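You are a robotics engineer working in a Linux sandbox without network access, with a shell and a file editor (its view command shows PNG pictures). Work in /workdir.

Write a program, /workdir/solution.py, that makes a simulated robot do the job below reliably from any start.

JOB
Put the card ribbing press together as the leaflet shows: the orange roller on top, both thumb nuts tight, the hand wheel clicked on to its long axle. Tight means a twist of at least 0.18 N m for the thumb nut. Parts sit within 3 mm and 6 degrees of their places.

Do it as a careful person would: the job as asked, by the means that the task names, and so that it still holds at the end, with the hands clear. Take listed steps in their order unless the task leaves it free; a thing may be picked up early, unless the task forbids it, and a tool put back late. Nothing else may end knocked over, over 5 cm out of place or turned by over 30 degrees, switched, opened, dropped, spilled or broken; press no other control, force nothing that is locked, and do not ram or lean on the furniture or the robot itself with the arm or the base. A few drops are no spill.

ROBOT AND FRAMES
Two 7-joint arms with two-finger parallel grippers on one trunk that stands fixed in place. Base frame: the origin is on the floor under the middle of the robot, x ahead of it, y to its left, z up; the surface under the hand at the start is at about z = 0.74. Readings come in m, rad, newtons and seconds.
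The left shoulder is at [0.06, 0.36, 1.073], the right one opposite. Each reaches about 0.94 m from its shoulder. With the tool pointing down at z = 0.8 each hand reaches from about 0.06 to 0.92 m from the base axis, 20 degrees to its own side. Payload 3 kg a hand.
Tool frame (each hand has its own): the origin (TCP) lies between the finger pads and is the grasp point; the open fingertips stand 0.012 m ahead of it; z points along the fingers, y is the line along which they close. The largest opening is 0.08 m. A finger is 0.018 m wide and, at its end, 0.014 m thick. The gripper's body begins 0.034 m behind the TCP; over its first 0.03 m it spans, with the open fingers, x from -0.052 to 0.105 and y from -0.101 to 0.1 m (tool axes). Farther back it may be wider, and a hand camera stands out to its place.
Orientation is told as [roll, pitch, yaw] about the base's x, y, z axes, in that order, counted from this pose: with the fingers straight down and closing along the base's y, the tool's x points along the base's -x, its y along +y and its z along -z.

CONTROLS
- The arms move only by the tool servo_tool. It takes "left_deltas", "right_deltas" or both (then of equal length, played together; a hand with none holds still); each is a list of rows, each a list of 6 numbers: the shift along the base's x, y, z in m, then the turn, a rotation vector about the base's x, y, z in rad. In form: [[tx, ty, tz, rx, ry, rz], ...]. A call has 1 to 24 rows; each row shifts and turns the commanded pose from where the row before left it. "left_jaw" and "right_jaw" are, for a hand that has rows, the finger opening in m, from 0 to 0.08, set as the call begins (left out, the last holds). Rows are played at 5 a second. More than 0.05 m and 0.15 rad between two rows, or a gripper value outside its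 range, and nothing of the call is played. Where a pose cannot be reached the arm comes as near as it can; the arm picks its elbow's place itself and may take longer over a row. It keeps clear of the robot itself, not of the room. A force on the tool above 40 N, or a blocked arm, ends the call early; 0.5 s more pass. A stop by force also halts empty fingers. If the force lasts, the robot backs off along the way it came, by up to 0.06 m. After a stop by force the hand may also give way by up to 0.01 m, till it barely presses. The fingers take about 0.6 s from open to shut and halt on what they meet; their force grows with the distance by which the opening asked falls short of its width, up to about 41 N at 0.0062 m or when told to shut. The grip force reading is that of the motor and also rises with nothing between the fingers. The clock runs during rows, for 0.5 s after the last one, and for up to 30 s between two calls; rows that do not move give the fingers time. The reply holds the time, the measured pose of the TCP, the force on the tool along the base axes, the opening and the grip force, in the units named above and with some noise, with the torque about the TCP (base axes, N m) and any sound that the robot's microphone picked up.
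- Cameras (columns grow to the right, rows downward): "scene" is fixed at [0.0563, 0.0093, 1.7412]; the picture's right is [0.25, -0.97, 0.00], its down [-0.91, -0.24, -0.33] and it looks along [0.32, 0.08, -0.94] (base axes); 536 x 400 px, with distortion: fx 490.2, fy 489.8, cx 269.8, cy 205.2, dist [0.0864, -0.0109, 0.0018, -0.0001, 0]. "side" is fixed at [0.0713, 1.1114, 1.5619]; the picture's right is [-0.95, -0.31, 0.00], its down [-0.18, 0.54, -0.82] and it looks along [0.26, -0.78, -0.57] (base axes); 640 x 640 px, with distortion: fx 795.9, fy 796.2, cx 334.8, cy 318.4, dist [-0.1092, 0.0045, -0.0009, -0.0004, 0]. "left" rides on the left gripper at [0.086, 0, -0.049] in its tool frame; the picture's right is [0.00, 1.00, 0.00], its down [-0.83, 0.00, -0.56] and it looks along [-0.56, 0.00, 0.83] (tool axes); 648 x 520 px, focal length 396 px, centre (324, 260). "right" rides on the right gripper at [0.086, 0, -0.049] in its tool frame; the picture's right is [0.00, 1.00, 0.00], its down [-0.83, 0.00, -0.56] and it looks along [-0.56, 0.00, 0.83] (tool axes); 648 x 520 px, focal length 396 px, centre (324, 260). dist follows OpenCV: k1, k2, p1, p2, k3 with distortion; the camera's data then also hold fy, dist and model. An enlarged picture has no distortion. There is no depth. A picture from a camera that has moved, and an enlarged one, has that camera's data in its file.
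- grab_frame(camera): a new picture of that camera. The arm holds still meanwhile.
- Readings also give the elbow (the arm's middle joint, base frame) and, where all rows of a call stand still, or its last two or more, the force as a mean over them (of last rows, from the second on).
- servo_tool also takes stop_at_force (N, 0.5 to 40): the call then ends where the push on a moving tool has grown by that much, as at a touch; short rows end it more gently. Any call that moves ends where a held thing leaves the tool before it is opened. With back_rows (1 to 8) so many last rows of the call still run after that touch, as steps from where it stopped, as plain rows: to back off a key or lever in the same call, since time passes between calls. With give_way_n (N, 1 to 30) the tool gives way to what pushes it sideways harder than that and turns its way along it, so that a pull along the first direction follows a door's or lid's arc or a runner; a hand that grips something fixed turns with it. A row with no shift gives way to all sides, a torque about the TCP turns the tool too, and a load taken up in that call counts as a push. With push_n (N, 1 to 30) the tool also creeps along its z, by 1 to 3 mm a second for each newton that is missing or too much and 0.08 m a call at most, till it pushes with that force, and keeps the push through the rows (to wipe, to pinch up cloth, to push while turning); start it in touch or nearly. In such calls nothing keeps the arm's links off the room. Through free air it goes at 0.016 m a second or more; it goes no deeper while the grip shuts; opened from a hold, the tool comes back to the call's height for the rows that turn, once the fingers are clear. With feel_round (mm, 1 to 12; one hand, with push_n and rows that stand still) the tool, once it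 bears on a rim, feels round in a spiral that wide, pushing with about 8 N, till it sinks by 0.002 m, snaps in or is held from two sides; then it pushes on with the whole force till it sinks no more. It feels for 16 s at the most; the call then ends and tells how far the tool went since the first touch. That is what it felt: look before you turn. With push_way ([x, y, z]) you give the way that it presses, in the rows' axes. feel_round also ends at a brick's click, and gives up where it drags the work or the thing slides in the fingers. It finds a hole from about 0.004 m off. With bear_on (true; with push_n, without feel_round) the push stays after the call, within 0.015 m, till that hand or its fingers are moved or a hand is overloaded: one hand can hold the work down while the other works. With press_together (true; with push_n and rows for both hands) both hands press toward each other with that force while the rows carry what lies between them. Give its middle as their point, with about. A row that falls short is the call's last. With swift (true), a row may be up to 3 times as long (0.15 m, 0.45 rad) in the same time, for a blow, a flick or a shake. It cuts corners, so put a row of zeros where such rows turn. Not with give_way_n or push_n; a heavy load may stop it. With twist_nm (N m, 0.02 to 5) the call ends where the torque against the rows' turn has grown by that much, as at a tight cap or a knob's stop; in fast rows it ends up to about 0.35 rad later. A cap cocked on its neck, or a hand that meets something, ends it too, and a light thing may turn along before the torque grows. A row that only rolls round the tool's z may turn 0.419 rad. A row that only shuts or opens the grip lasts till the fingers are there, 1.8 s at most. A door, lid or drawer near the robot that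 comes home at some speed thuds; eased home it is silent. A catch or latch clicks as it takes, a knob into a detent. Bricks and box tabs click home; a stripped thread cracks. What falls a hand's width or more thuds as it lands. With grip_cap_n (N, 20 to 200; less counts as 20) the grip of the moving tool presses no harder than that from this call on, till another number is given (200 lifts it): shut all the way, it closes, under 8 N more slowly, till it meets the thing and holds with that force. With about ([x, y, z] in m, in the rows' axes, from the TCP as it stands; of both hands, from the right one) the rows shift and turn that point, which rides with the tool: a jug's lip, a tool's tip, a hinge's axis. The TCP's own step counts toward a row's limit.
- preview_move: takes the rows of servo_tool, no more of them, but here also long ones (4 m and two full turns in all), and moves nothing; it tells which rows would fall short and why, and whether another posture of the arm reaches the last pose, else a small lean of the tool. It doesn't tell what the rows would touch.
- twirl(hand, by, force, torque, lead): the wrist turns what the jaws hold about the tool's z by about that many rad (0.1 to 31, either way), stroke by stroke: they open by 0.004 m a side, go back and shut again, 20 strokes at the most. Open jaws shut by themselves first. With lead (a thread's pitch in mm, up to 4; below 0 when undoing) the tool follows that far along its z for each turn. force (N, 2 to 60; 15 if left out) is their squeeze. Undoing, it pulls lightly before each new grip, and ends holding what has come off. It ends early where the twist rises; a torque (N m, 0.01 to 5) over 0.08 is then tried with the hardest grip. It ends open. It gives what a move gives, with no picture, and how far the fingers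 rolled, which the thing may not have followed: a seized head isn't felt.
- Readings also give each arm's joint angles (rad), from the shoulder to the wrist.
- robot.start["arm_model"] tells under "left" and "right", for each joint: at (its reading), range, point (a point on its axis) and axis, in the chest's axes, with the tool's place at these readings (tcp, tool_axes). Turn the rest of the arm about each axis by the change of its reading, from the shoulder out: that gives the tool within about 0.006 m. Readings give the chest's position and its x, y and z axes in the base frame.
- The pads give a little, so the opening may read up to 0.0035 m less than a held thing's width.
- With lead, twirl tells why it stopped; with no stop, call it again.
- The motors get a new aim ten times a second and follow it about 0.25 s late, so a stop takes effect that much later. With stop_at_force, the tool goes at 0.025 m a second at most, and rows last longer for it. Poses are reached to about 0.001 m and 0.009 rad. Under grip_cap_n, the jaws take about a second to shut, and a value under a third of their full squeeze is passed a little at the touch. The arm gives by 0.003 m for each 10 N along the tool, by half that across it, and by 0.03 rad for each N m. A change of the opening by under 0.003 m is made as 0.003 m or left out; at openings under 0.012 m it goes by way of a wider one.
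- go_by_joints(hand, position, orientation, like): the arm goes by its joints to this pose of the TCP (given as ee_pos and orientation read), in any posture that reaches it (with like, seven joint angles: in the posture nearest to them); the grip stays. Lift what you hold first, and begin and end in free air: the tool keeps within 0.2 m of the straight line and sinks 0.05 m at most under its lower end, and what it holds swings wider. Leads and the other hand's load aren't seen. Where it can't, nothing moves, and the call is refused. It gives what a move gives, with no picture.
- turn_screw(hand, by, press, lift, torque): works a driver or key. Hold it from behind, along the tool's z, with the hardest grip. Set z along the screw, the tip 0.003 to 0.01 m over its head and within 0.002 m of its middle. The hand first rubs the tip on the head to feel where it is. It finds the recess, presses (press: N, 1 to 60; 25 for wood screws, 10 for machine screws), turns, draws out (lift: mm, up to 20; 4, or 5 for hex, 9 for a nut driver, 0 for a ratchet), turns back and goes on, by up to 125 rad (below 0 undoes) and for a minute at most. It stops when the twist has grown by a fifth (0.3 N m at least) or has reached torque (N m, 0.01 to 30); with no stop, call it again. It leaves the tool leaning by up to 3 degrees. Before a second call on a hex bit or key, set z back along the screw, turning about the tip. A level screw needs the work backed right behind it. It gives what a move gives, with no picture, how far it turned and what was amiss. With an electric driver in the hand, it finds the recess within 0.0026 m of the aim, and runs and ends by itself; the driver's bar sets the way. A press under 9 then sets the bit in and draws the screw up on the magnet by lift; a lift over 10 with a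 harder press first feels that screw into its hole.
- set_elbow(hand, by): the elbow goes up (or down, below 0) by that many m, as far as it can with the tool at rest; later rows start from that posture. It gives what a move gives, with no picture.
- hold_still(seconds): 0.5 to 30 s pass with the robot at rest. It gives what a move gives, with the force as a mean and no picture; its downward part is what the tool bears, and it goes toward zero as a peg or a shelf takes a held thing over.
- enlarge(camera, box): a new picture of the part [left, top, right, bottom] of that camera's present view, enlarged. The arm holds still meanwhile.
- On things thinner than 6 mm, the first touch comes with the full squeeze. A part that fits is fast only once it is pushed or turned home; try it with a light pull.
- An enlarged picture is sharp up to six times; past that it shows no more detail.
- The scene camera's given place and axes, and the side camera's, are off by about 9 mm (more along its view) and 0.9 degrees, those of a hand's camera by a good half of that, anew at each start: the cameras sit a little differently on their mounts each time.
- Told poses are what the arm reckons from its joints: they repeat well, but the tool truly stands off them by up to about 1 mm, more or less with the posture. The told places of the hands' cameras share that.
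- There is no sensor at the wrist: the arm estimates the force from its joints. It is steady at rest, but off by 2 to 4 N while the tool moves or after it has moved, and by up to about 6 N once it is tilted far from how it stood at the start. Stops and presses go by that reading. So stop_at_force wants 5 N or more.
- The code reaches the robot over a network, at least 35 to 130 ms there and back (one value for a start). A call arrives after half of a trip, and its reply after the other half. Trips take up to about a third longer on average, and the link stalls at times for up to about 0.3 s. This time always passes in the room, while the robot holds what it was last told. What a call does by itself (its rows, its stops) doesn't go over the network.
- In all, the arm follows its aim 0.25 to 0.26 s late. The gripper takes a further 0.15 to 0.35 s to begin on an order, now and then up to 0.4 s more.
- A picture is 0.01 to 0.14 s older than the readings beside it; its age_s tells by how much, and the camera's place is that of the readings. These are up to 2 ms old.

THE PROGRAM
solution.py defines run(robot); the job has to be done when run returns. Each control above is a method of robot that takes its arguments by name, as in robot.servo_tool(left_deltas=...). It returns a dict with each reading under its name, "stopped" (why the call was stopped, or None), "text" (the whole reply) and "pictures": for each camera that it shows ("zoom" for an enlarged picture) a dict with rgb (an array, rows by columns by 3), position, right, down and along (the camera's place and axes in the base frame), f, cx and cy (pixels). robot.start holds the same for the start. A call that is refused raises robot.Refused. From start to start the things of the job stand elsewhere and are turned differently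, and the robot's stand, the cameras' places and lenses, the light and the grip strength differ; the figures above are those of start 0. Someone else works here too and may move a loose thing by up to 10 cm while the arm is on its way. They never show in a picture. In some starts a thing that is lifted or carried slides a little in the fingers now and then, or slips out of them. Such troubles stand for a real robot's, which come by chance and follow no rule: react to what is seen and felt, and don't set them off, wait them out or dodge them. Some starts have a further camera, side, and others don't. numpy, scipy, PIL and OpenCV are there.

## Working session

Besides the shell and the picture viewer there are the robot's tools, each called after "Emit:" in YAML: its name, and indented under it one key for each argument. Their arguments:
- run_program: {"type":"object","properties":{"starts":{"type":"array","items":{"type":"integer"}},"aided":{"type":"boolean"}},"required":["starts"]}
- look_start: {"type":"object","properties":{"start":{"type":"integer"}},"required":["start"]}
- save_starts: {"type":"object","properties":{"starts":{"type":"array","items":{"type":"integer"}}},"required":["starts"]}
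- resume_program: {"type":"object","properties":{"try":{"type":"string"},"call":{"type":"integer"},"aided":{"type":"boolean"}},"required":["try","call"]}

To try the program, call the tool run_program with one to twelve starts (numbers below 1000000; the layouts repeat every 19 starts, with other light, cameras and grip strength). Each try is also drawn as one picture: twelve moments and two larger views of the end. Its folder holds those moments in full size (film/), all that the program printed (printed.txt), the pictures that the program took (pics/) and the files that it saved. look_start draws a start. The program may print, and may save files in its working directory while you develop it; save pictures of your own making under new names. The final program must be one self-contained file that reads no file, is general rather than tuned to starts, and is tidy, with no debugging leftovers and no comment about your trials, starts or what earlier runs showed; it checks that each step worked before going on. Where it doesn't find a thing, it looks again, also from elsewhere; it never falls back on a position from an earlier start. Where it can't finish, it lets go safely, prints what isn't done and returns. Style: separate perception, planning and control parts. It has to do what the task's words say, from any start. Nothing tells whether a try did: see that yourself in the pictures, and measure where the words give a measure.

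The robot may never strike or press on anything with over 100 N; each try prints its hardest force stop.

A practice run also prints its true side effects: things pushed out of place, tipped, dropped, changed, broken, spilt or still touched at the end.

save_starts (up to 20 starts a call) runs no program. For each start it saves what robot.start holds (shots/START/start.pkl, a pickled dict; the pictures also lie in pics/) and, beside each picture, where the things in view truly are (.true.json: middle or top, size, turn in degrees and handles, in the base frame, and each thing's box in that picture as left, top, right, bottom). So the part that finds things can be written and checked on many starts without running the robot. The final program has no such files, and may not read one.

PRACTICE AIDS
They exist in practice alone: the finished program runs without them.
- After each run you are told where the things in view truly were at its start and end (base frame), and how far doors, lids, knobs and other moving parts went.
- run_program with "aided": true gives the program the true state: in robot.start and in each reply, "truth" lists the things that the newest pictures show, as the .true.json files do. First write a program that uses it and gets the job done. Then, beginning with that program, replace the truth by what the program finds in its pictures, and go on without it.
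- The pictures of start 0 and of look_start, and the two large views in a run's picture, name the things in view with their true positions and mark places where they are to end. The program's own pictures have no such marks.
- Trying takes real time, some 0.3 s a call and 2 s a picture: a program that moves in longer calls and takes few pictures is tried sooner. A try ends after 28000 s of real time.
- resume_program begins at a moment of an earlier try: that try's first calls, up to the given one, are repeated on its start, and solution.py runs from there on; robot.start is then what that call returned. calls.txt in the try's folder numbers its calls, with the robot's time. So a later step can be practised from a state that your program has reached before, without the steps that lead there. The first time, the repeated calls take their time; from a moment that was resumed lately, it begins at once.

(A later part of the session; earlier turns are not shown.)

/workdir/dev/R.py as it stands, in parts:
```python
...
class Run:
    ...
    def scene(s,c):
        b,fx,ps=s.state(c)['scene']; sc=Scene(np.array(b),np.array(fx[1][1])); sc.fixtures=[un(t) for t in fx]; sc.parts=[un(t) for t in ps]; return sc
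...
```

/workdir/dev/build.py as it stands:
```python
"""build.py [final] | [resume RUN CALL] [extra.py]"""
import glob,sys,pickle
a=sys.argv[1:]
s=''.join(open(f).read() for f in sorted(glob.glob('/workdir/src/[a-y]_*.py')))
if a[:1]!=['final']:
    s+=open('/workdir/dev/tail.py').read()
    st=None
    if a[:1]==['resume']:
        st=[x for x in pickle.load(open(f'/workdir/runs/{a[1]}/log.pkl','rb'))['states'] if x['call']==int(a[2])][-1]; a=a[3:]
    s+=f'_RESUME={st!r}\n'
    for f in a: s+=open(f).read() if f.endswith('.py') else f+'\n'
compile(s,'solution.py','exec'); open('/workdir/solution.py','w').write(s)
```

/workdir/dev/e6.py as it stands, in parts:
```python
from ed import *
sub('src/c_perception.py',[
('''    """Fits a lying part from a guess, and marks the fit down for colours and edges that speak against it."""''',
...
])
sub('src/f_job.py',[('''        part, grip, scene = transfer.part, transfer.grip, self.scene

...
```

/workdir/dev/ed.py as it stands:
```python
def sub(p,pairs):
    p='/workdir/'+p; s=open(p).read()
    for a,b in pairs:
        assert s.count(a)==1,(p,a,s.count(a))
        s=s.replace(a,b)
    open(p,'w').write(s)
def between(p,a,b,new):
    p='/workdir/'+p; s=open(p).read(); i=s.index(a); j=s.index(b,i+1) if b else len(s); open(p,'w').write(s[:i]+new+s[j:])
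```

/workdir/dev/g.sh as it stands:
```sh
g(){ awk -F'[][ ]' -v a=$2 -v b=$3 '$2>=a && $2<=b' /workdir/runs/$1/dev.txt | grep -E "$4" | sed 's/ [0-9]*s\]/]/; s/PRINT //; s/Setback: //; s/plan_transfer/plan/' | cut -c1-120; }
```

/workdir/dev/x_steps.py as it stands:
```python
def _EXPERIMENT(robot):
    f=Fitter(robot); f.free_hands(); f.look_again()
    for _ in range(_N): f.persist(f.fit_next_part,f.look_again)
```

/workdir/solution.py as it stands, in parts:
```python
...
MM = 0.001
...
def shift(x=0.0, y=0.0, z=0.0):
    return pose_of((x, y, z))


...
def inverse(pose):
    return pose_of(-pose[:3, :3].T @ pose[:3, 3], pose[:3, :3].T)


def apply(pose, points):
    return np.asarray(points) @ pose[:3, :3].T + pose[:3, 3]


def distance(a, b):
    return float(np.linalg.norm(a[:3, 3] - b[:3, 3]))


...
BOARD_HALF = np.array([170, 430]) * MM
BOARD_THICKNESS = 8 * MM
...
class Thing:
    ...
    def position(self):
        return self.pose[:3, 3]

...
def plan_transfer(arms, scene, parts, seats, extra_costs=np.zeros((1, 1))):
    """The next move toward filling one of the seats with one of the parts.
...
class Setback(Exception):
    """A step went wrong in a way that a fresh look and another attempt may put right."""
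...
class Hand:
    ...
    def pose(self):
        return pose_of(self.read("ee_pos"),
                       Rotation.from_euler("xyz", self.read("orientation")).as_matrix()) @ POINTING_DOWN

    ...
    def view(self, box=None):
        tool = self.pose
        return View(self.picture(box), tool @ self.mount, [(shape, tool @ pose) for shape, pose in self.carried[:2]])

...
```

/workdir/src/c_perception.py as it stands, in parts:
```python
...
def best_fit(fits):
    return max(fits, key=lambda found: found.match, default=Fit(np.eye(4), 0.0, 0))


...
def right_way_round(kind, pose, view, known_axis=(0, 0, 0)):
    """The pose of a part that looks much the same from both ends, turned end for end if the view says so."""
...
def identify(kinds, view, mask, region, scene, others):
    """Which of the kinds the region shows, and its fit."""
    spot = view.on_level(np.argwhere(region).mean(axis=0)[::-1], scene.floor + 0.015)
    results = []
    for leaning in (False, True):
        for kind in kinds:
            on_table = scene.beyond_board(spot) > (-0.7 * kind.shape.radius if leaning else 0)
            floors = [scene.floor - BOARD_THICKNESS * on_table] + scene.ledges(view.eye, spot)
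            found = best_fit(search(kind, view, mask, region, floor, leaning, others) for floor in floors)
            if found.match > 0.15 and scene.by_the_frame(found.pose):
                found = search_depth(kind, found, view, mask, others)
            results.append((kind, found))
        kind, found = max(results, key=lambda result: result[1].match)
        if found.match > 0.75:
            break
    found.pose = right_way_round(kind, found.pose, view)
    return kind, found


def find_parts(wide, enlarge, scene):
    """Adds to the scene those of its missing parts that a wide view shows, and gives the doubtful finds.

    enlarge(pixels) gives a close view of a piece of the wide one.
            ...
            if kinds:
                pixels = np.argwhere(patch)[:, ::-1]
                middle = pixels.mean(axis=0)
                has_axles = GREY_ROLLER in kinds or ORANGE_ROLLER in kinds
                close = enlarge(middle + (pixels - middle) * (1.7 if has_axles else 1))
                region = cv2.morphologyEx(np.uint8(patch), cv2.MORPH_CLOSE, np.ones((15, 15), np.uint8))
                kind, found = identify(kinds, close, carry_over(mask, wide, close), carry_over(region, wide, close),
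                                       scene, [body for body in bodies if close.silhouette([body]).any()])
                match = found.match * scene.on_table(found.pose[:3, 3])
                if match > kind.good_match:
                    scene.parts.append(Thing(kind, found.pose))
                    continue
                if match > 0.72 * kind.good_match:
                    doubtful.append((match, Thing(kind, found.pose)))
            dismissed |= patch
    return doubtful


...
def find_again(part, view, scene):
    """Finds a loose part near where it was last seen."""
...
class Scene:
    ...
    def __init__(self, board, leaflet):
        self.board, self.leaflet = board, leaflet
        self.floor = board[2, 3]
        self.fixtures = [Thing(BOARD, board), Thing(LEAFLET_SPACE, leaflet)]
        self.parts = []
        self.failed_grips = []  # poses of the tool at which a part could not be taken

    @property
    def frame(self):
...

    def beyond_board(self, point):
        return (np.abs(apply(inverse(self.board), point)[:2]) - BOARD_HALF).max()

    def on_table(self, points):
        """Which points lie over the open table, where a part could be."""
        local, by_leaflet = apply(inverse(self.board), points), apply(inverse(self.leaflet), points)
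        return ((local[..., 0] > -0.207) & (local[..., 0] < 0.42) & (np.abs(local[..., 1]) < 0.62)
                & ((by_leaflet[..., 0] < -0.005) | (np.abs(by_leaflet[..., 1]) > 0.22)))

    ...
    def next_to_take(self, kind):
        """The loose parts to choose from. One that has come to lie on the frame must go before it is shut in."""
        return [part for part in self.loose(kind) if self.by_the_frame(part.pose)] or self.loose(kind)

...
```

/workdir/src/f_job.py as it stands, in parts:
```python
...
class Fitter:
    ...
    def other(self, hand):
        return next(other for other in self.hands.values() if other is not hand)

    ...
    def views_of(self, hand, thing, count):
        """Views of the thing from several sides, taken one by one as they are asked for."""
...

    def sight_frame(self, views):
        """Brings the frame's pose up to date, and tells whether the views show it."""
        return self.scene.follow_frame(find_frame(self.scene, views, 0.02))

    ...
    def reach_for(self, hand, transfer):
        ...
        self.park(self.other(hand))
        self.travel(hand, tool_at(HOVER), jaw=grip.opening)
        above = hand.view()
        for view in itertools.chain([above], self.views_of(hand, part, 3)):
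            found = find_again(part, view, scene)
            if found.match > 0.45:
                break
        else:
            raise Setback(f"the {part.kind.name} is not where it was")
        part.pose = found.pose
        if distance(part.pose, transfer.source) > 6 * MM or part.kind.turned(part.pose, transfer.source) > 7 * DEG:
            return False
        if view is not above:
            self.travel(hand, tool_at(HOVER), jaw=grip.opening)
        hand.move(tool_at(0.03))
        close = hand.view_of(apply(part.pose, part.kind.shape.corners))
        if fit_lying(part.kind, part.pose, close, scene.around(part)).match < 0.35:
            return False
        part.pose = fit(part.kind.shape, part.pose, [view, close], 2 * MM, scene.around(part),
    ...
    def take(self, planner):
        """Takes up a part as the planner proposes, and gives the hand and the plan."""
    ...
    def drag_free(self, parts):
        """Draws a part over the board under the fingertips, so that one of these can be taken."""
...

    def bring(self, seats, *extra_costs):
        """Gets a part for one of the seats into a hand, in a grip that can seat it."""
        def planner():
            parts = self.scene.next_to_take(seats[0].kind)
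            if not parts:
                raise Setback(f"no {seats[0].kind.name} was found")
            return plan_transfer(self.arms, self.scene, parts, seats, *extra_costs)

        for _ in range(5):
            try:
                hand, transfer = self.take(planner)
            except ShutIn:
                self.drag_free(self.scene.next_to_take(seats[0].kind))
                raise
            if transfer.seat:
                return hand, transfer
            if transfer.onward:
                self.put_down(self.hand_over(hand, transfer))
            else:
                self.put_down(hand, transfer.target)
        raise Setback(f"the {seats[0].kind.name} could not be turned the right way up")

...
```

```bash
cd /workdir && python - <<'E'
import sys; sys.path.insert(0,'dev')
from ed import *
sub('src/c_perception.py',[
('''            break
    found.pose = right_way_round(kind, found.pose, view)
    return kind, found
''','''            break
    found.pose = right_way_round(kind, found.pose, view)
    sunk, ray = scene.depth_in_floor(kind, found.pose), view.eye - found.pose[:3, 3]
    if sunk > 3 * MM:
        found.pose = shift(*sunk * ray / ray[2]) @ found.pose
    return kind, found
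'''),
('''                match = found.match * scene.on_table(found.pose[:3, 3])
                if match > kind.good_match:
                    scene.parts.append(Thing(kind, found.pose))
                    continue
                if match > 0.72 * kind.good_match:
                    doubtful.append((match, Thing(kind, found.pose)))
''','''                thing = Thing(kind, found.pose)
                match = found.match * scene.on_table(thing.position)
                misses = sum(other.kind is kind and distance(other.pose, thing.pose) < 0.01 for other in scene.not_there)
                if match > kind.good_match and not misses:
                    scene.parts.append(thing)
                    continue
                if match > 0.72 * kind.good_match:
                    doubtful.append((match / (1 + misses), thing))
'''),
('''        self.failed_grips = []  # poses of the tool at which a part could not be taken
''','''        self.failed_grips = []  # poses of the tool at which a part could not be taken
        self.not_there = []  # finds that a close look did not bear out
'''),
('''    def beyond_board(self, point):
        return (np.abs(apply(inverse(self.board), point)[:2]) - BOARD_HALF).max()
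''','''    def beyond_board(self, points):
        return (np.abs(apply(inverse(self.board), points)[..., :2]) - BOARD_HALF).max(axis=-1)

    def depth_in_floor(self, kind, pose):
        """How far a part at this pose would reach into the board or the table."""
        points = apply(pose, kind.cloud)
        return (self.floor - BOARD_THICKNESS * (self.beyond_board(points) > -5 * MM) - points[:, 2]).max()
''')])
sub('src/f_job.py',[
('''    def sight_frame(self, views):
''','''    def look_closer(self, part):
        """Brings a loose part's pose up to date from near by and from several sides."""
        hand = max(self.hands.values(), key=lambda hand: hand.side * part.position[1])
        found = best_fit(find_again(part, view, self.scene) for view in self.views_of(hand, part, 3))
        if found.match > part.kind.good_match:
            part.pose = found.pose

    def sight_frame(self, views):
'''),
('''        else:
            raise Setback(f"the {part.kind.name} is not where it was")
''','''        else:
            scene.not_there.append(part)
            raise Setback(f"the {part.kind.name} is not where it was")
'''),
('''            return plan_transfer(self.arms, self.scene, parts, seats, *extra_costs)

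        for _ in range(5):
            try:
                hand, transfer = self.take(planner)
            except ShutIn:
                self.drag_free(self.scene.next_to_take(seats[0].kind))
                raise
''','''            return plan_transfer(self.arms, self.scene, parts, seats, *extra_costs)

        for _ in range(5):
            hand, transfer = self.take_or_free(planner, seats[0].kind)
'''),
('''    def bring(self, seats, *extra_costs):
''','''    def take_or_free(self, planner, kind):
        """Takes up a part. If all of its kind seem shut in, also at a closer look, draws one free for next time."""
        with contextlib.suppress(ShutIn):
            return self.take(planner)
        for part in self.scene.next_to_take(kind):
            self.look_closer(part)
        try:
            return self.take(planner)
        except ShutIn:
            self.drag_free(self.scene.next_to_take(kind))
            raise

    def bring(self, seats, *extra_costs):
''')])
E
python dev/build.py final && python dev/lint.py; awk 'length>120' solution.py; python dev/build.py resume 043_start183 265 'def _EXPERIMENT(robot): f=Fitter(robot); f.persist(f.fit_next_part,f.look_again)'
```

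```text
unused def run
long 979 121 misses = sum(other.kind is kind and distance(other
look 2476 print(f"Setback: {setback}")
look 2530 print(f"Not finished. Still to be fitted: {', '.join(left)}" if left else "The press is assembled.")
                misses = sum(other.kind is kind and distance(other.pose, thing.pose) < 0.01 for other in scene.not_there)
```

Emit:
resume_program:
  try: "043_start183"
  call: 265

```text
start 183: the program ran to its end; ended at 573 s after 25 calls; force stops 0; side effects: none; picture: runs/044_start183/film.png
truly, at the start (base frame, m): press frame middle [0.595, -0.219, 0.802], turned -89.0 degrees; bearing block middle [0.343, 0.102, 0.759], turned 88.0 degrees; bearing block middle [0.595, 0.192, 0.763], turned 70.0 degrees; bearing block middle [0.52, 0.335, 0.763], turned 27.0 degrees; bearing block middle [0.673, 0.304, 0.763], turned -124.0 degrees; ribbed roller middle [0.473, 0.24, 0.765], turned 4.0 degrees; ribbed roller middle [0.47, -0.309, 0.765], turned 9.0 degrees; feed platform middle [0.602, 0.122, 0.777], turned -9.0 degrees; feed platform middle [0.745, -0.381, 0.761], turned 111.0 degrees; top plate middle [0.42, -0.015, 0.756], turned 60.0 degrees; thumb nut middle [0.382, 0.148, 0.755], turned -15.0 degrees; thumb nut middle [0.379, -0.228, 0.755], turned 27.0 degrees; hand wheel middle [0.554, -0.361, 0.776], turned -92.0 degrees; ribbing press leaflet middle [0.818, -0.063, 0.873], turned -89.0 degrees; black project board middle [0.526, -0.031, 0.751], turned -90.0 degrees
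truly, at the end (base frame, m): press frame middle [0.595, -0.219, 0.802], turned -89.0 degrees; bearing block middle [0.597, -0.294, 0.787], turned -88.0 degrees; bearing block middle [0.594, -0.144, 0.817], turned 91.0 degrees; bearing block middle [0.597, -0.294, 0.817], turned -89.0 degrees; bearing block middle [0.593, -0.144, 0.787], turned -89.0 degrees; ribbed roller middle [0.595, -0.22, 0.792], turned 2.0 degrees; ribbed roller middle [0.596, -0.228, 0.822], turned -179.0 degrees; feed platform middle [0.642, -0.218, 0.791], turned -89.0 degrees; feed platform middle [0.548, -0.22, 0.791], turned 91.0 degrees; top plate middle [0.595, -0.22, 0.84], turned 92.0 degrees; thumb nut middle [0.382, 0.148, 0.755], turned -15.0 degrees; thumb nut middle [0.379, -0.228, 0.755], turned 27.0 degrees; hand wheel middle [0.554, -0.361, 0.776], turned -112.0 degrees; black project board middle [0.526, -0.031, 0.751], turned -90.0 degrees; ribbing press leaflet middle [0.818, -0.063, 0.873], turned -89.0 degrees; folded teal t-shirt middle [0.695, -0.632, 0.771], turned -89.0 degrees
```

```bash
cd /workdir && cut -c1-110 runs/044_start183/dev.txt | head -14; python - <<'E'
import sys; sys.path.insert(0,'dev')
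from ed import *
sub('src/c_perception.py',[
('''sum(other.kind is kind and distance(other.pose, thing.pose) < 0.01 for other in scene.not_there)''','''sum(miss.kind is kind and distance(miss.pose, thing.pose) < 0.01 for miss in scene.not_there)''')])
E
python dev/build.py resume 043_start183 265 dev/x_steps.py '_N=1'
```

```text
[0 515s] plan_handover NONE 
[0 515s] plan_transfer NONE (10s)
[4 539s] find_again plate m=0.84 n=328 d=8.3/11.2  
[6 543s] find_again plate m=0.83 n=306 d=6.2/21.4  
[8 547s] find_again plate m=0.79 n=306 d=5.7/27.8  
[8 547s] plan_transfer top plate 0.1 right hold [0 0 4] gc 0.0 tilt 3 0 slide 0  
[10 550s] find_again plate m=0.98 n=208 d=0.2/2.9  
[12 551s] fit plate m=0.97 n=418 d=0.1/0.1  
[13 554s] feel reach_for short 0.5 F [0.1 0.3 1.7] 
[14 555s] set_jaw right 55.8 28.8N 
[16 556s] find_in_hand plate m=0.93 n=115 d=0.5/0.2  
[18 562s] find_in_hand plate m=0.93 n=115 d=0.1/0.1  
[18 562s] find_frame frame m=0.77 n=156 d=0.6/0.1  
[21 567s] find_in_hand plate m=0.94 n=127 d=6.7/0.2  
```

Emit:
resume_program:
  try: "043_start183"
  call: 265

```text
start 183: the program ran to its end; ended at 579 s after 37 calls; force stops 0; side effects: none; picture: runs/045_start183/film.png
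truly, at the start (base frame, m): press frame middle [0.595, -0.219, 0.802], turned -89.0 degrees; bearing block middle [0.343, 0.102, 0.759], turned 88.0 degrees; bearing block middle [0.595, 0.192, 0.763], turned 70.0 degrees; bearing block middle [0.52, 0.335, 0.763], turned 27.0 degrees; bearing block middle [0.673, 0.304, 0.763], turned -124.0 degrees; ribbed roller middle [0.473, 0.24, 0.765], turned 4.0 degrees; ribbed roller middle [0.47, -0.309, 0.765], turned 9.0 degrees; feed platform middle [0.602, 0.122, 0.777], turned -9.0 degrees; feed platform middle [0.745, -0.381, 0.761], turned 111.0 degrees; top plate middle [0.42, -0.015, 0.756], turned 60.0 degrees; thumb nut middle [0.382, 0.148, 0.755], turned -15.0 degrees; thumb nut middle [0.379, -0.228, 0.755], turned 27.0 degrees; hand wheel middle [0.554, -0.361, 0.776], turned -92.0 degrees; ribbing press leaflet middle [0.818, -0.063, 0.873], turned -89.0 degrees; black project board middle [0.526, -0.031, 0.751], turned -90.0 degrees
truly, at the end (base frame, m): press frame middle [0.595, -0.219, 0.802], turned -89.0 degrees; bearing block middle [0.594, -0.144, 0.817], turned 91.0 degrees; bearing block middle [0.597, -0.294, 0.817], turned -89.0 degrees; bearing block middle [0.593, -0.144, 0.787], turned -89.0 degrees; ribbed roller middle [0.595, -0.22, 0.792], turned 2.0 degrees; ribbed roller middle [0.596, -0.228, 0.822], turned -179.0 degrees; feed platform middle [0.642, -0.218, 0.791], turned -89.0 degrees; feed platform middle [0.548, -0.22, 0.791], turned 91.0 degrees; top plate middle [0.596, -0.219, 0.84], turned 92.0 degrees; thumb nut middle [0.382, 0.148, 0.755], turned -15.0 degrees; thumb nut middle [0.379, -0.228, 0.755], turned 27.0 degrees; hand wheel middle [0.554, -0.361,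 0.776], turned -112.0 degrees; black project board middle [0.526, -0.031, 0.751], turned -90.0 degrees; ribbing press leaflet middle [0.818, -0.063, 0.873], turned -89.0 degrees; folded teal t-shirt middle [0.695, -0.632, 0.771], turned -89.0 degrees; folded teal t-shirt middle [0.698, -0.628, 0.75], turned -91.0 degrees
```

```bash
cd /workdir && grep -E "plate|plan|Setback|Error" runs/045_start183/dev.txt | cut -c1-110 | head -20; python dev/build.py
```

```text
[7 532s] identify top plate m=0.69 at [421. -15. 757.] tilt 8  
[17 532s] plan_transfer top plate 1.1 right hold [0 0 4] gc 0.9 tilt 8 0 slide 0  
[20 553s] find_again plate m=1.00 n=208 d=1.7/8.0  
[20 553s] plan_transfer top plate 0.1 right hold [0 0 4] gc 0.0 tilt 0 0 slide 0  
[22 555s] find_again plate m=0.99 n=208 d=0.4/0.1  
[24 557s] fit plate m=0.97 n=418 d=0.2/0.2  
[28 562s] find_in_hand plate m=0.93 n=116 d=0.6/0.1  
[30 568s] find_in_hand plate m=0.95 n=115 d=0.2/0.1  
[33 573s] find_in_hand plate m=0.92 n=115 d=0.1/0.1  
[37 578s] find_in_seat plate m=0.93 n=188 d=0.6/0.3  
```

Emit:
run_program:
  starts: [195,196,197,198,199,200,201,202,203,204,205,206]

```text
start 195: the program ran to its end; ended at 1620 s after 681 calls; force stops 0; side effects: none; picture: runs/046_start195/film.png
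truly, at the start (base frame, m): press frame middle [0.556, 0.056, 0.802], turned -2.0 degrees; bearing block middle [0.394, 0.25, 0.763], turned 170.0 degrees; bearing block middle [0.571, 0.543, 0.76], turned -13.0 degrees; bearing block middle [0.442, 0.234, 0.763], turned 136.0 degrees; bearing block middle [0.275, 0.159, 0.753], turned 161.0 degrees; ribbed roller middle [0.42, 0.37, 0.765], turned 1.0 degrees; ribbed roller middle [0.42, -0.179, 0.765], turned 6.0 degrees; feed platform middle [0.345, 0.367, 0.777], turned -115.0 degrees; feed platform middle [0.519, -0.153, 0.777], turned -167.0 degrees; top plate middle [0.389, 0.052, 0.756], turned 86.0 degrees; thumb nut middle [0.502, 0.472, 0.755], turned -90.0 degrees; thumb nut middle [0.312, -0.103, 0.755], turned 179.0 degrees; hand wheel middle [0.505, -0.23, 0.776], turned -92.0 degrees; black project board middle [0.475, 0.1, 0.751], turned -90.0 degrees; ribbing press leaflet middle [0.792, 0.155, 0.873], turned -92.0 degrees; folded teal t-shirt middle [0.646, -0.482, 0.771], turned -89.0 degrees
truly, at the end (base frame, m): press frame middle [0.556, 0.057, 0.802], turned -3.0 degrees; bearing block middle [0.63, 0.054, 0.787], turned 178.0 degrees; bearing block middle [0.481, 0.06, 0.817], turned 178.0 degrees; bearing block middle [0.481, 0.06, 0.787], turned 178.0 degrees; bearing block middle [0.631, 0.054, 0.817], turned 178.0 degrees; ribbed roller middle [0.556, 0.057, 0.792], turned 88.0 degrees; ribbed roller middle [0.547, 0.057, 0.822], turned 88.0 degrees; feed platform middle [0.558, 0.103, 0.791], turned -2.0 degrees; feed platform middle [0.554, 0.01, 0.791], turned 178.0 degrees; top plate middle [0.556, 0.056, 0.84], turned -2.0 degrees; thumb nut middle [0.632, 0.073, 0.855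], turned -143.0 degrees; thumb nut middle [0.48, 0.04, 0.855], turned -179.0 degrees; hand wheel middle [0.452, 0.061, 0.822], turned -92.0 degrees
Setback: stopped in row 5 (left hand): the held thing left the tool
Setback: stopped in row 3 (right hand): the held thing left the tool
Setback: stopped in row 3 (right hand): the held thing left the tool
Setback: stopped in row 3 (right hand): the held thing left the tool
Setback: stopped in row 4 (right hand): the held thing left the tool
The press is assembled.

start 196: the program ran to its end; ended at 1111 s after 434 calls; force stops 0; side effects: none; picture: runs/046_start196/film.png
truly, at the start (base frame, m): press frame middle [0.642, 0.052, 0.802], turned -110.0 degrees; bearing block middle [0.455, 0.229, 0.763], turned 115.0 degrees; bearing block middle [0.459, 0.424, 0.763], turned 31.0 degrees; bearing block middle [0.448, 0.115, 0.763], turned -70.0 degrees; bearing block middle [0.642, 0.564, 0.753], turned 42.0 degrees; ribbed roller middle [0.513, 0.375, 0.765], turned 1.0 degrees; ribbed roller middle [0.506, -0.174, 0.765], turned 7.0 degrees; feed platform middle [0.703, 0.443, 0.777], turned -56.0 degrees; feed platform middle [0.426, -0.226, 0.777], turned -86.0 degrees; top plate middle [0.425, -0.037, 0.756], turned 105.0 degrees; thumb nut middle [0.592, 0.398, 0.755], turned -53.0 degrees; thumb nut middle [0.663, -0.229, 0.755], turned -97.0 degrees; hand wheel middle [0.59, -0.226, 0.776], turned -92.0 degrees; black project board middle [0.564, 0.104, 0.751], turned -91.0 degrees; folded teal t-shirt middle [0.746, -0.482, 0.771], turned -89.0 degrees; folded teal t-shirt middle [0.749, -0.478, 0.75], turned -91.0 degrees
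truly, at the end (base frame, m): press frame middle [0.642, 0.052, 0.802], turned -110.0 degrees; bearing block middle [0.616, -0.018, 0.787], turned 70.0 degrees; bearing block middle [0.668, 0.122, 0.817], turned 70.0 degrees; bearing block middle [0.668, 0.122, 0.787], turned -110.0 degrees; bearing block middle [0.616, -0.019, 0.817], turned 70.0 degrees; ribbed roller middle [0.642, 0.053, 0.792], turned 160.0 degrees; ribbed roller middle [0.639, 0.044, 0.822], turned 160.0 degrees; feed platform middle [0.686, 0.035, 0.791], turned -110.0 degrees; feed platform middle [0.598, 0.068, 0.791], turned -110.0 degrees; top plate middle [0.642, 0.052, 0.84], turned 70.0 degrees; thumb nut middle [0.65, 0.129, 0.855], turned -88.0 degrees; thumb nut middle [0.634, -0.025, 0.855], turned -89.0 degrees; hand wheel middle [0.606, -0.045, 0.822], turned 158.0 degrees
The press is assembled.

start 197: the program ran to its end; ended at 1100 s after 460 calls; force stops 0; side effects: none; picture: runs/046_start197/film.png
truly, at the start (base frame, m): press frame middle [0.73, -0.084, 0.802], turned -97.0 degrees; bearing block middle [0.608, 0.145, 0.763], turned 135.0 degrees; bearing block middle [0.518, 0.327, 0.763], turned 19.0 degrees; bearing block middle [0.713, 0.13, 0.763], turned 157.0 degrees; bearing block middle [0.532, 0.132, 0.763], turned -179.0 degrees; ribbed roller middle [0.574, 0.282, 0.765], turned 3.0 degrees; ribbed roller middle [0.575, -0.267, 0.765], turned 9.0 degrees; feed platform middle [0.766, 0.378, 0.777], turned -121.0 degrees; feed platform middle [0.756, -0.265, 0.777], turned 113.0 degrees; top plate middle [0.49, -0.226, 0.756], turned -69.0 degrees; thumb nut middle [0.642, 0.301, 0.755], turned 116.0 degrees; thumb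 nut middle [0.657, -0.384, 0.755], turned -21.0 degrees; hand wheel middle [0.66, -0.318, 0.776], turned -91.0 degrees; black project board middle [0.629, 0.012, 0.751], turned -90.0 degrees; ribbing press leaflet middle [0.967, -0.027, 0.873], turned -79.0 degrees
truly, at the end (base frame, m): press frame middle [0.729, -0.084, 0.802], turned -97.0 degrees; bearing block middle [0.721, -0.159, 0.787], turned 83.0 degrees; bearing block middle [0.721, -0.159, 0.817], turned -97.0 degrees; bearing block middle [0.738, -0.009, 0.817], turned 83.0 degrees; ribbed roller middle [0.73, -0.084, 0.792], turned -7.0 degrees; ribbed roller middle [0.731, -0.074, 0.822], turned -7.0 degrees; feed platform middle [0.683, -0.079, 0.791], turned -96.0 degrees; feed platform middle [0.776, -0.09, 0.791], turned 83.0 degrees; top plate middle [0.73, -0.084, 0.84], turned 84.0 degrees; thumb nut middle [0.74, -0.161, 0.855], turned 39.0 degrees; thumb nut middle [0.719, -0.007, 0.855], turned -65.0 degrees; hand wheel middle [0.742, 0.019, 0.822], turned 173.0 degrees
Setback: stopped in row 18 (left hand): the held thing left the tool
Setback: the hand met something on its way to the thumb nut
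The press is assembled.

start 198: the program ran to its end; ended at 1327 s after 590 calls; force stops 3, the hardest at 47 N; side effects: none; picture: runs/046_start198/film.png
truly, at the start (base frame, m): press frame middle [0.702, -0.114, 0.802], turned -101.0 degrees; bearing block middle [0.756, 0.13, 0.763], turned -140.0 degrees; bearing block middle [0.496, 0.198, 0.763], turned 12.0 degrees; bearing block middle [0.471, -0.024, 0.763], turned -138.0 degrees; bearing block middle [0.498, 0.049, 0.763], turned -103.0 degrees; ribbed roller middle [0.57, 0.22, 0.765], turned 2.0 degrees; ribbed roller middle [0.57, -0.329, 0.765], turned 8.0 degrees; feed platform middle [0.741, 0.323, 0.777], turned -155.0 degrees; feed platform middle [0.741, -0.311, 0.777], turned 159.0 degrees; top plate middle [0.513, -0.123, 0.753], turned -178.0 degrees; thumb nut middle [0.446, -0.196, 0.749], turned -109.0 degrees; thumb nut middle [0.635, -0.296, 0.755], turned 94.0 degrees; hand wheel middle [0.655, -0.38, 0.776], turned -92.0 degrees; black project board middle [0.625, -0.05, 0.751], turned -90.0 degrees; ribbing press leaflet middle [0.966, -0.078, 0.873], turned -94.0 degrees
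truly, at the end (base frame, m): press frame middle [0.709, -0.113, 0.802], turned -104.0 degrees; bearing block middle [0.727, -0.041, 0.787], turned -104.0 degrees; bearing block middle [0.692, -0.186, 0.787], turned -104.0 degrees; bearing block middle [0.691, -0.186, 0.817], turned -104.0 degrees; bearing block middle [0.727, -0.041, 0.817], turned -104.0 degrees; ribbed roller middle [0.71, -0.115, 0.792], turned -14.0 degrees; ribbed roller middle [0.707, -0.123, 0.822], turned 166.0 degrees; feed platform middle [0.553, -0.001, 0.777], turned 121.0 degrees; feed platform middle [0.754, -0.124, 0.791], turned 76.0 degrees; top plate middle [0.709, -0.114, 0.84], turned -104.0 degrees; thumb nut middle [0.446, -0.196, 0.749], turned -109.0 degrees; thumb nut middle [0.71, -0.191, 0.855], turned 27.0 degrees; hand wheel middle [0.656, -0.38, 0.776], turned -161.0 degrees
Setback: stopped in row 22 (left hand): the held thing left the tool
Setback: stopped in row 5 (right hand): the held thing left the tool
Setback: stopped in row 10 (right hand): the held thing left the tool
Setback: stopped in row 7 (right hand): the held thing left the tool
Setback: there is no way to take the part
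Setback: there is no way to take the part
Setback: the left hand fell short
Setback: the feed platform has slid too far in the fingers
Setback: stopped in row 4 (right hand): the force on the tool passed its limit at 40 N (the readings are from after the stop)
Setback: stopped in row 5 (right hand): the force on the tool passed its limit at 47 N (the readings are from after the stop)
Setback: the right hand fell short
Not finished. Still to be fitted: feed platform, hand wheel, thumb nut

start 199: the program ran to its end; ended at 1008 s after 415 calls; force stops 0; side effects: none; picture: runs/046_start199/film.png
truly, at the start (base frame, m): press frame middle [0.537, 0.156, 0.802], turned -89.0 degrees; bearing block middle [0.48, 0.497, 0.763], turned 31.0 degrees; bearing block middle [0.477, 0.444, 0.763], turned -150.0 degrees; bearing block middle [0.341, 0.24, 0.763], turned -55.0 degrees; bearing block middle [0.354, 0.378, 0.763], turned -60.0 degrees; ribbed roller middle [0.419, 0.425, 0.765], turned -1.0 degrees; ribbed roller middle [0.425, -0.124, 0.765], turned 6.0 degrees; feed platform middle [0.633, 0.456, 0.777], turned -61.0 degrees; feed platform middle [0.508, -0.019, 0.777], turned -88.0 degrees; top plate middle [0.391, 0.09, 0.756], turned 105.0 degrees; thumb nut middle [0.54, 0.311, 0.755], turned 58.0 degrees; thumb nut middle [0.33, -0.062, 0.755], turned -138.0 degrees; hand wheel middle [0.51, -0.174, 0.776], turned -93.0 degrees; black project board middle [0.477, 0.156, 0.751], turned -89.0 degrees; ribbing press leaflet middle [0.813, 0.117, 0.873], turned -86.0 degrees; folded teal t-shirt middle [0.646, -0.432, 0.771], turned -89.0 degrees
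truly, at the end (base frame, m): press frame middle [0.537, 0.157, 0.802], turned -89.0 degrees; bearing block middle [0.537, 0.231, 0.787], turned 91.0 degrees; bearing block middle [0.536, 0.232, 0.817], turned -89.0 degrees; bearing block middle [0.538, 0.081, 0.787], turned -89.0 degrees; bearing block middle [0.537, 0.081, 0.817], turned -89.0 degrees; ribbed roller middle [0.537, 0.157, 0.792], turned 1.0 degrees; ribbed roller middle [0.537, 0.148, 0.822], turned -179.0 degrees; feed platform middle [0.584, 0.157, 0.791], turned -89.0 degrees; feed platform middle [0.49, 0.156, 0.791], turned -90.0 degrees; top plate middle [0.537, 0.157, 0.84], turned 91.0 degrees; thumb nut middle [0.517, 0.231, 0.855], turned 76.0 degrees; thumb nut middle [0.557, 0.082, 0.855], turned -143.0 degrees; hand wheel middle [0.538, 0.053, 0.822], turned -179.0 degrees
Setback: stopped in row 9 (right hand): the held thing left the tool
The press is assembled.

start 200: the program ran to its end; ended at 1057 s after 441 calls; force stops 0; side effects: none; picture: runs/046_start200/film.png
truly, at the start (base frame, m): press frame middle [0.507, 0.114, 0.802], turned 74.0 degrees; bearing block middle [0.24, 0.154, 0.758], turned 161.0 degrees; bearing block middle [0.485, 0.304, 0.763], turned -31.0 degrees; bearing block middle [0.583, 0.252, 0.763], turned 179.0 degrees; bearing block middle [0.324, 0.235, 0.763], turned -130.0 degrees; ribbed roller middle [0.37, 0.37, 0.765], turned -1.0 degrees; ribbed roller middle [0.37, -0.179, 0.765], turned 3.0 degrees; feed platform middle [0.487, 0.477, 0.777], turned 68.0 degrees; feed platform middle [0.289, -0.124, 0.777], turned 55.0 degrees; top plate middle [0.335, 0.1, 0.756], turned -90.0 degrees; thumb nut middle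 [0.571, 0.444, 0.755], turned -69.0 degrees; thumb nut middle [0.248, 0.015, 0.751], turned 116.0 degrees; hand wheel middle [0.455, -0.23, 0.776], turned -90.0 degrees; ribbing press leaflet middle [0.758, 0.098, 0.873], turned -101.0 degrees; folded teal t-shirt middle [0.595, -0.482, 0.771], turned -89.0 degrees; folded teal t-shirt middle [0.598, -0.478, 0.75], turned -91.0 degrees
truly, at the end (base frame, m): press frame middle [0.507, 0.114, 0.802], turned 74.0 degrees; bearing block middle [0.487, 0.042, 0.817], turned -105.0 degrees; bearing block middle [0.527, 0.187, 0.817], turned -105.0 degrees; bearing block middle [0.527, 0.186, 0.787], turned -106.0 degrees; bearing block middle [0.487, 0.042, 0.787], turned 74.0 degrees; ribbed roller middle [0.508, 0.114, 0.792], turned -16.0 degrees; ribbed roller middle [0.505, 0.105, 0.822], turned 165.0 degrees; feed platform middle [0.462, 0.127, 0.791], turned 74.0 degrees; feed platform middle [0.553, 0.102, 0.791], turned 74.0 degrees; top plate middle [0.507, 0.114, 0.84], turned -105.0 degrees; thumb nut middle [0.506, 0.037, 0.855], turned -127.0 degrees; thumb nut middle [0.509, 0.192, 0.855], turned 165.0 degrees; hand wheel middle [0.48, 0.014, 0.822], turned 159.0 degrees
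Setback: stopped in row 5 (left hand): the held thing left the tool
The press is assembled.

start 201: the program ran to its end; ended at 1035 s after 410 calls; force stops 0; side effects: none; picture: runs/046_start201/film.png
truly, at the start (base frame, m): press frame middle [0.496, 0.057, 0.802], turned -170.0 degrees; bearing block middle [0.518, 0.426, 0.763], turned 73.0 degrees; bearing block middle [0.308, 0.345, 0.763], turned -29.0 degrees; bearing block middle [0.35, 0.246, 0.763], turned 127.0 degrees; bearing block middle [0.51, 0.293, 0.763], turned -36.0 degrees; ribbed roller middle [0.37, 0.37, 0.765], turned 0.0 degrees; ribbed roller middle [0.37, -0.179, 0.765], turned 7.0 degrees; feed platform middle [0.476, 0.497, 0.777], turned -168.0 degrees; feed platform middle [0.566, -0.216, 0.777], turned -54.0 degrees; top plate middle [0.288, 0.065, 0.756], turned 95.0 degrees; thumb nut middle [0.262, 0.253, 0.755], turned 47.0 degrees; thumb nut middle [0.584, 0.181, 0.755], turned -95.0 degrees; hand wheel middle [0.455, -0.23, 0.776], turned -92.0 degrees; black project board middle [0.425, 0.1, 0.751], turned -90.0 degrees; folded teal t-shirt middle [0.596, -0.482, 0.771], turned -89.0 degrees; folded teal t-shirt middle [0.599, -0.478, 0.75], turned -91.0 degrees
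truly, at the end (base frame, m): press frame middle [0.496, 0.057, 0.802], turned -170.0 degrees; bearing block middle [0.571, 0.07, 0.787], turned 10.0 degrees; bearing block middle [0.571, 0.07, 0.817], turned -170.0 degrees; bearing block middle [0.423, 0.043, 0.787], turned -170.0 degrees; bearing block middle [0.422, 0.043, 0.817], turned -170.0 degrees; ribbed roller middle [0.497, 0.056, 0.792], turned 100.0 degrees; ribbed roller middle [0.487, 0.055, 0.822], turned -80.0 degrees; feed platform middle [0.504, 0.011, 0.791], turned 10.0 degrees; feed platform middle [0.488, 0.102, 0.791], turned 10.0 degrees; top plate middle [0.496, 0.057, 0.84], turned 10.0 degrees; thumb nut middle [0.426, 0.024, 0.855], turned 116.0 degrees; thumb nut middle [0.567, 0.089, 0.855], turned -82.0 degrees; hand wheel middle [0.394, 0.038, 0.822], turned 100.0 degrees
The press is assembled.

start 202: the program ran to its end; ended at 1083 s after 437 calls; force stops 0; side effects: none; picture: runs/046_start202/film.png
truly, at the start (base frame, m): press frame middle [0.595, -0.219, 0.802], turned -89.0 degrees; bearing block middle [0.343, 0.102, 0.759], turned 88.0 degrees; bearing block middle [0.594, 0.192, 0.763], turned 70.0 degrees; bearing block middle [0.52, 0.335, 0.763], turned 27.0 degrees; bearing block middle [0.673, 0.305, 0.763], turned -124.0 degrees; ribbed roller middle [0.473, 0.24, 0.765], turned 4.0 degrees; ribbed roller middle [0.47, -0.309, 0.765], turned 9.0 degrees; feed platform middle [0.602, 0.122, 0.777], turned -9.0 degrees; feed platform middle [0.745, -0.38, 0.761], turned 111.0 degrees; top plate middle [0.42, -0.015, 0.756], turned 60.0 degrees; thumb nut middle [0.382, 0.148, 0.755], turned -15.0 degrees; thumb nut middle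 [0.379, -0.228, 0.755], turned 27.0 degrees; hand wheel middle [0.554, -0.361, 0.776], turned -92.0 degrees; black project board middle [0.526, -0.031, 0.751], turned -90.0 degrees; folded teal t-shirt middle [0.696, -0.632, 0.771], turned -89.0 degrees; folded teal t-shirt middle [0.699, -0.628, 0.75], turned -91.0 degrees
truly, at the end (base frame, m): press frame middle [0.595, -0.219, 0.802], turned -88.0 degrees; bearing block middle [0.597, -0.294, 0.787], turned -88.0 degrees; bearing block middle [0.593, -0.143, 0.817], turned 92.0 degrees; bearing block middle [0.597, -0.294, 0.817], turned -88.0 degrees; bearing block middle [0.593, -0.144, 0.787], turned -88.0 degrees; ribbed roller middle [0.595, -0.219, 0.792], turned 1.0 degrees; ribbed roller middle [0.595, -0.226, 0.822], turned 2.0 degrees; feed platform middle [0.642, -0.218, 0.791], turned -88.0 degrees; feed platform middle [0.548, -0.221, 0.791], turned 92.0 degrees; top plate middle [0.596, -0.22, 0.84], turned 92.0 degrees; thumb nut middle [0.617, -0.293, 0.855], turned -141.0 degrees; thumb nut middle [0.573, -0.144, 0.855], turned 15.0 degrees; hand wheel middle [0.598, -0.321, 0.822], turned 2.0 degrees
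Setback: the thumb nut is not where it was
The press is assembled.

start 203: the program ran to its end; ended at 1127 s after 430 calls; force stops 0; side effects: none; picture: runs/046_start203/film.png
truly, at the start (base frame, m): press frame middle [0.623, -0.023, 0.802], turned 8.0 degrees; bearing block middle [0.595, 0.103, 0.763], turned -118.0 degrees; bearing block middle [0.44, 0.272, 0.763], turned 104.0 degrees; bearing block middle [0.625, 0.292, 0.763], turned 167.0 degrees; bearing block middle [0.571, 0.376, 0.763], turned -57.0 degrees; ribbed roller middle [0.52, 0.32, 0.765], turned 2.0 degrees; ribbed roller middle [0.52, -0.229, 0.765], turned 9.0 degrees; feed platform middle [0.737, 0.342, 0.777], turned -102.0 degrees; feed platform middle [0.738, -0.247, 0.777], turned 107.0 degrees; top plate middle [0.416, -0.032, 0.756], turned 82.0 degrees; thumb nut middle [0.577, 0.425, 0.755], turned -4.0 degrees; thumb nut middle [0.715, 0.093, 0.755], turned 80.0 degrees; hand wheel middle [0.605, -0.28, 0.776], turned -92.0 degrees; black project board middle [0.575, 0.05, 0.751], turned -90.0 degrees; folded teal t-shirt middle [0.746, -0.532, 0.771], turned -89.0 degrees; folded teal t-shirt middle [0.749, -0.528, 0.75], turned -91.0 degrees
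truly, at the end (base frame, m): press frame middle [0.623, -0.022, 0.802], turned 7.0 degrees; bearing block middle [0.548, -0.032, 0.787], turned -172.0 degrees; bearing block middle [0.697, -0.012, 0.787], turned -172.0 degrees; bearing block middle [0.548, -0.032, 0.817], turned 8.0 degrees; bearing block middle [0.698, -0.013, 0.817], turned -172.0 degrees; ribbed roller middle [0.623, -0.022, 0.792], turned -82.0 degrees; ribbed roller middle [0.613, -0.024, 0.822], turned 98.0 degrees; feed platform middle [0.628, -0.069, 0.791], turned -173.0 degrees; feed platform middle [0.617, 0.024, 0.791], turned -172.0 degrees; top plate middle [0.622, -0.022, 0.84], turned -172.0 degrees; thumb nut middle [0.695, 0.007, 0.855], turned -67.0 degrees; thumb nut middle [0.551, -0.051, 0.855], turned 111.0 degrees; hand wheel middle [0.519, -0.037, 0.822], turned 98.0 degrees
Setback: stopped in row 5 (right hand): the held thing left the tool
The press is assembled.

start 204: the program ran to its end; ended at 955 s after 375 calls; force stops 0; side effects: none; picture: runs/046_start204/film.png
truly, at the start (base frame, m): press frame middle [0.518, 0.029, 0.802], turned 12.0 degrees; bearing block middle [0.494, 0.374, 0.763], turned 157.0 degrees; bearing block middle [0.624, 0.258, 0.763], turned 154.0 degrees; bearing block middle [0.501, -0.104, 0.763], turned 121.0 degrees; bearing block middle [0.523, 0.145, 0.763], turned -91.0 degrees; ribbed roller middle [0.42, 0.27, 0.765], turned -2.0 degrees; ribbed roller middle [0.42, -0.279, 0.765], turned 5.0 degrees; feed platform middle [0.608, 0.356, 0.777], turned -153.0 degrees; feed platform middle [0.634, -0.291, 0.777], turned -52.0 degrees; top plate middle [0.336, -0.079, 0.756], turned 100.0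 degrees; thumb nut middle [0.348, 0.066, 0.755], turned 147.0 degrees; thumb nut middle [0.591, -0.152, 0.755], turned -54.0 degrees; hand wheel middle [0.505, -0.33, 0.776], turned -92.0 degrees; black project board middle [0.475, 0.0, 0.751], turned -90.0 degrees; folded teal t-shirt middle [0.646, -0.582, 0.771], turned -89.0 degrees; folded teal t-shirt middle [0.649, -0.578, 0.75], turned -91.0 degrees
truly, at the end (base frame, m): press frame middle [0.518, 0.029, 0.802], turned 12.0 degrees; bearing block middle [0.592, 0.045, 0.817], turned 12.0 degrees; bearing block middle [0.591, 0.045, 0.787], turned 12.0 degrees; bearing block middle [0.445, 0.014, 0.817], turned -168.0 degrees; bearing block middle [0.445, 0.014, 0.787], turned 12.0 degrees; ribbed roller middle [0.519, 0.029, 0.792], turned 102.0 degrees; ribbed roller middle [0.51, 0.027, 0.822], turned -78.0 degrees; feed platform middle [0.527, -0.016, 0.791], turned -168.0 degrees; feed platform middle [0.508, 0.075, 0.791], turned 12.0 degrees; top plate middle [0.518, 0.03, 0.84], turned -168.0 degrees; thumb nut middle [0.449, -0.005, 0.855], turned 156.0 degrees; thumb nut middle [0.588, 0.064, 0.855], turned -67.0 degrees; hand wheel middle [0.417, 0.007, 0.822], turned -78.0 degrees
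The press is assembled.

start 205: the program ran to its end; ended at 1083 s after 432 calls; force stops 0; side effects: none; picture: runs/046_start205/film.png
truly, at the start (base frame, m): press frame middle [0.579, 0.002, 0.802], turned -90.0 degrees; bearing block middle [0.609, 0.127, 0.763], turned -88.0 degrees; bearing block middle [0.514, 0.175, 0.763], turned -86.0 degrees; bearing block middle [0.597, 0.427, 0.763], turned -49.0 degrees; bearing block middle [0.476, 0.401, 0.763], turned -173.0 degrees; ribbed roller middle [0.462, 0.271, 0.765], turned -1.0 degrees; ribbed roller middle [0.466, -0.278, 0.765], turned 5.0 degrees; feed platform middle [0.621, 0.306, 0.777], turned 94.0 degrees; feed platform middle [0.596, -0.242, 0.777], turned 113.0 degrees; top plate middle [0.429, 0.001, 0.756], turned -90.0 degrees; thumb nut middle [0.352, -0.037, 0.755], turned -78.0 degrees; thumb nut middle [0.417, -0.176, 0.755], turned 164.0 degrees; hand wheel middle [0.551, -0.328, 0.776], turned -93.0 degrees; black project board middle [0.519, 0.002, 0.751], turned -90.0 degrees; ribbing press leaflet middle [0.829, -0.104, 0.873], turned -83.0 degrees
truly, at the end (base frame, m): press frame middle [0.579, 0.003, 0.802], turned -90.0 degrees; bearing block middle [0.58, -0.073, 0.817], turned -89.0 degrees; bearing block middle [0.58, -0.072, 0.787], turned -89.0 degrees; bearing block middle [0.579, 0.078, 0.787], turned -89.0 degrees; bearing block middle [0.578, 0.078, 0.817], turned -89.0 degrees; ribbed roller middle [0.579, 0.003, 0.792], turned 0.0 degrees; ribbed roller middle [0.579, -0.006, 0.822], turned 1.0 degrees; feed platform middle [0.626, 0.003, 0.791], turned 91.0 degrees; feed platform middle [0.532, 0.002, 0.791], turned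 91.0 degrees; top plate middle [0.579, 0.002, 0.84], turned -89.0 degrees; thumb nut middle [0.599, -0.072, 0.855], turned -61.0 degrees; thumb nut middle [0.559, 0.078, 0.855], turned -175.0 degrees; hand wheel middle [0.58, -0.1, 0.822], turned -179.0 degrees
Setback: the top plate is not where it was
The press is assembled.

start 206: the program ran to its end; ended at 975 s after 392 calls; force stops 0; side effects: none; picture: runs/046_start206/film.png
truly, at the start (base frame, m): press frame middle [0.593, 0.072, 0.802], turned 8.0 degrees; bearing block middle [0.71, 0.429, 0.759], turned 94.0 degrees; bearing block middle [0.52, 0.426, 0.763], turned 1.0 degrees; bearing block middle [0.538, 0.246, 0.763], turned -168.0 degrees; bearing block middle [0.632, 0.254, 0.763], turned 11.0 degrees; ribbed roller middle [0.47, 0.37, 0.765], turned 1.0 degrees; ribbed roller middle [0.47, -0.179, 0.765], turned 5.0 degrees; feed platform middle [0.585, 0.569, 0.761], turned 9.0 degrees; feed platform middle [0.601, -0.141, 0.777], turned 87.0 degrees; top plate middle [0.435, 0.1, 0.756], turned -90.0 degrees; thumb nut middle [0.357, -0.057, 0.755], turned 131.0 degrees; thumb nut middle [0.396, -0.201, 0.755], turned 113.0 degrees; hand wheel middle [0.555, -0.23, 0.776], turned -92.0 degrees; black project board middle [0.525, 0.1, 0.751], turned -90.0 degrees; ribbing press leaflet middle [0.827, 0.117, 0.873], turned -89.0 degrees; folded teal t-shirt middle [0.696, -0.482, 0.771], turned -89.0 degrees
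truly, at the end (base frame, m): press frame middle [0.593, 0.072, 0.802], turned 8.0 degrees; bearing block middle [0.519, 0.062, 0.817], turned 9.0 degrees; bearing block middle [0.668, 0.083, 0.817], turned -172.0 degrees; bearing block middle [0.519, 0.062, 0.787], turned -172.0 degrees; bearing block middle [0.668, 0.083, 0.787], turned 8.0 degrees; ribbed roller middle [0.593, 0.073, 0.792], turned -82.0 degrees; ribbed roller middle [0.584, 0.071, 0.822], turned -82.0 degrees; feed platform middle [0.599, 0.026, 0.791], turned 9.0 degrees; feed platform middle [0.586, 0.119, 0.791], turned -171.0 degrees; top plate middle [0.593, 0.073, 0.84], turned -172.0 degrees; thumb nut middle [0.665, 0.102, 0.855], turned 160.0 degrees; thumb nut middle [0.522, 0.042, 0.855], turned 128.0 degrees; hand wheel middle [0.491, 0.058, 0.822], turned -82.0 degrees
The press is assembled.
```

```bash
cd /workdir; cd dev; . g.sh; g 046_start198 0 700 "PRINT|plan_|heard|feel (lower|put|drag)" | grep -v "lower_in short [01]\." | cut -c1-105 | tail -62
```

```text
[29] plan bearing block 1.2 left hold [0 0 7] gc 0.0 tilt 1 0 slide 26  
[39]   extra {'heard': 'thud'}
[39] stopped in row 22 (left hand): the held thing left the tool
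[60] plan bearing block 1.2 left hold [0 0 7] gc 0.0 tilt 1 0 slide 26  
[77] plan bearing block 1.2 right hold [0 0 7] gc 0.0 tilt 2 0 slide 26  
[98] plan grey roller 0.8 right hold [0 0 0] gc 0.0 tilt 3 15 slide 8  
[115] plan feed platform 0.3 left hold [54  8 26] gc 0.3 tilt 0 0 slide 0  
[134] plan feed platform 0.3 right hold [54 -8 26] gc 0.3 tilt 1 0 slide 0  
[153] plan bearing block 0.0 right hold [0 0 7] gc 0.0 tilt 1 0 slide 0  
[162] stopped in row 5 (right hand): the held thing left the tool
[180] plan bearing block 0.0 right hold [0 0 7] gc 0.0 tilt 2 0 slide 0  
[190] stopped in row 10 (right hand): the held thing left the tool
[210] plan bearing block 0.0 left hold [0 0 7] gc 0.0 tilt 1 0 slide 0  
[227] plan bearing block 4.7 left hold [9 0 8] gc 0.5 tilt 30 60 slide 0 STOPOVER (5s)
[239] feel put_down short 1.5 F [-0.1  0.7  4.4] 
[241] plan bearing block 0.0 right hold [0 0 7] gc 0.0 tilt 0 0 slide 0  
[252] stopped in row 7 (right hand): the held thing left the tool
[269] plan bearing block 0.0 right hold [0 0 7] gc 0.0 tilt 0 0 slide 0  
[287] plan hand wheel 3.7 right hold [0 0 0] gc 0.0 tilt 0 0 slide 0 STOPOVER (4s)
[287] plan hand wheel 1.7 right hold [0 0 0] gc 0.0 tilt 15 15 slide 0  
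[287] plan orange roller 0.1 right hold [0 0 0] gc 0.0 tilt 2 0 slide 0  
[303] plan top plate 0.8 right hold [-20   0   4] gc 0.7 tilt 3 0 slide 0  
[321] plan thumb nut 0.0 right hold [0 0 6] gc 0.0 tilt 2 0 slide 0  
[334] feel lower_in short 6.0 F [-0.2  0.4 -0.4] 
[392] plan_handover NONE 
[392] plan NONE (21s)
[398] plan_handover NONE 
[398] plan NONE (20s)
[398] plan_dragging NONE 
[398] there is no way to take the part
[409] plan_handover NONE 
[409] plan NONE (20s)
[416] plan_handover NONE 
[416] plan NONE (22s)
[416] plan_dragging NONE 
[416] there is no way to take the part
[428] plan feed platform 0.3 left hold [54  8 26] gc 0.3 tilt 1 0 slide 0  
[443] feel lower_in short 12.4 F [ 0.2 -1.4 -0.4] 
[450] feel lower_in short 29.7 F [ 1.3 -2.7 -1.5] 
[453] the left hand fell short
[461] feel put_down short 2.5 F [ 1.7 -1.9 -0.9] 
[474] plan feed platform 0.3 right hold [54  8 26] gc 0.3 tilt 1 0 slide 0  
[489] the feed platform has slid too far in the fingers
[495] feel put_down short 2.3 F [-1.6  0.3  0.9] 
[508] plan feed platform 0.3 right hold [54 -8 26] gc 0.3 tilt 0 0 slide 0  
[520] stopped in row 4 (right hand): the force on the tool passed its limit at 40 N (the readings are fro
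[524] feel put_down short 1.4 F [-1.  -2.9  4.6] 
[537] plan feed platform 0.3 right hold [54 -8 26] gc 0.3 tilt 1 0 slide 0  
[549] stopped in row 5 (right hand): the force on the tool passed its limit at 47 N (the readings are fro
[555] feel put_down short 3.9 F [ 0.  -1.3 -1.4] 
[568] plan feed platform 0.3 right hold [54 -8 26] gc 0.3 tilt 1 0 slide 0  
[581] the right hand fell short
[587] feel put_down short 2.6 F [0.  0.  0.7] 
[590] Not finished. Still to be fitted: feed platform, hand wheel, thumb nut
```

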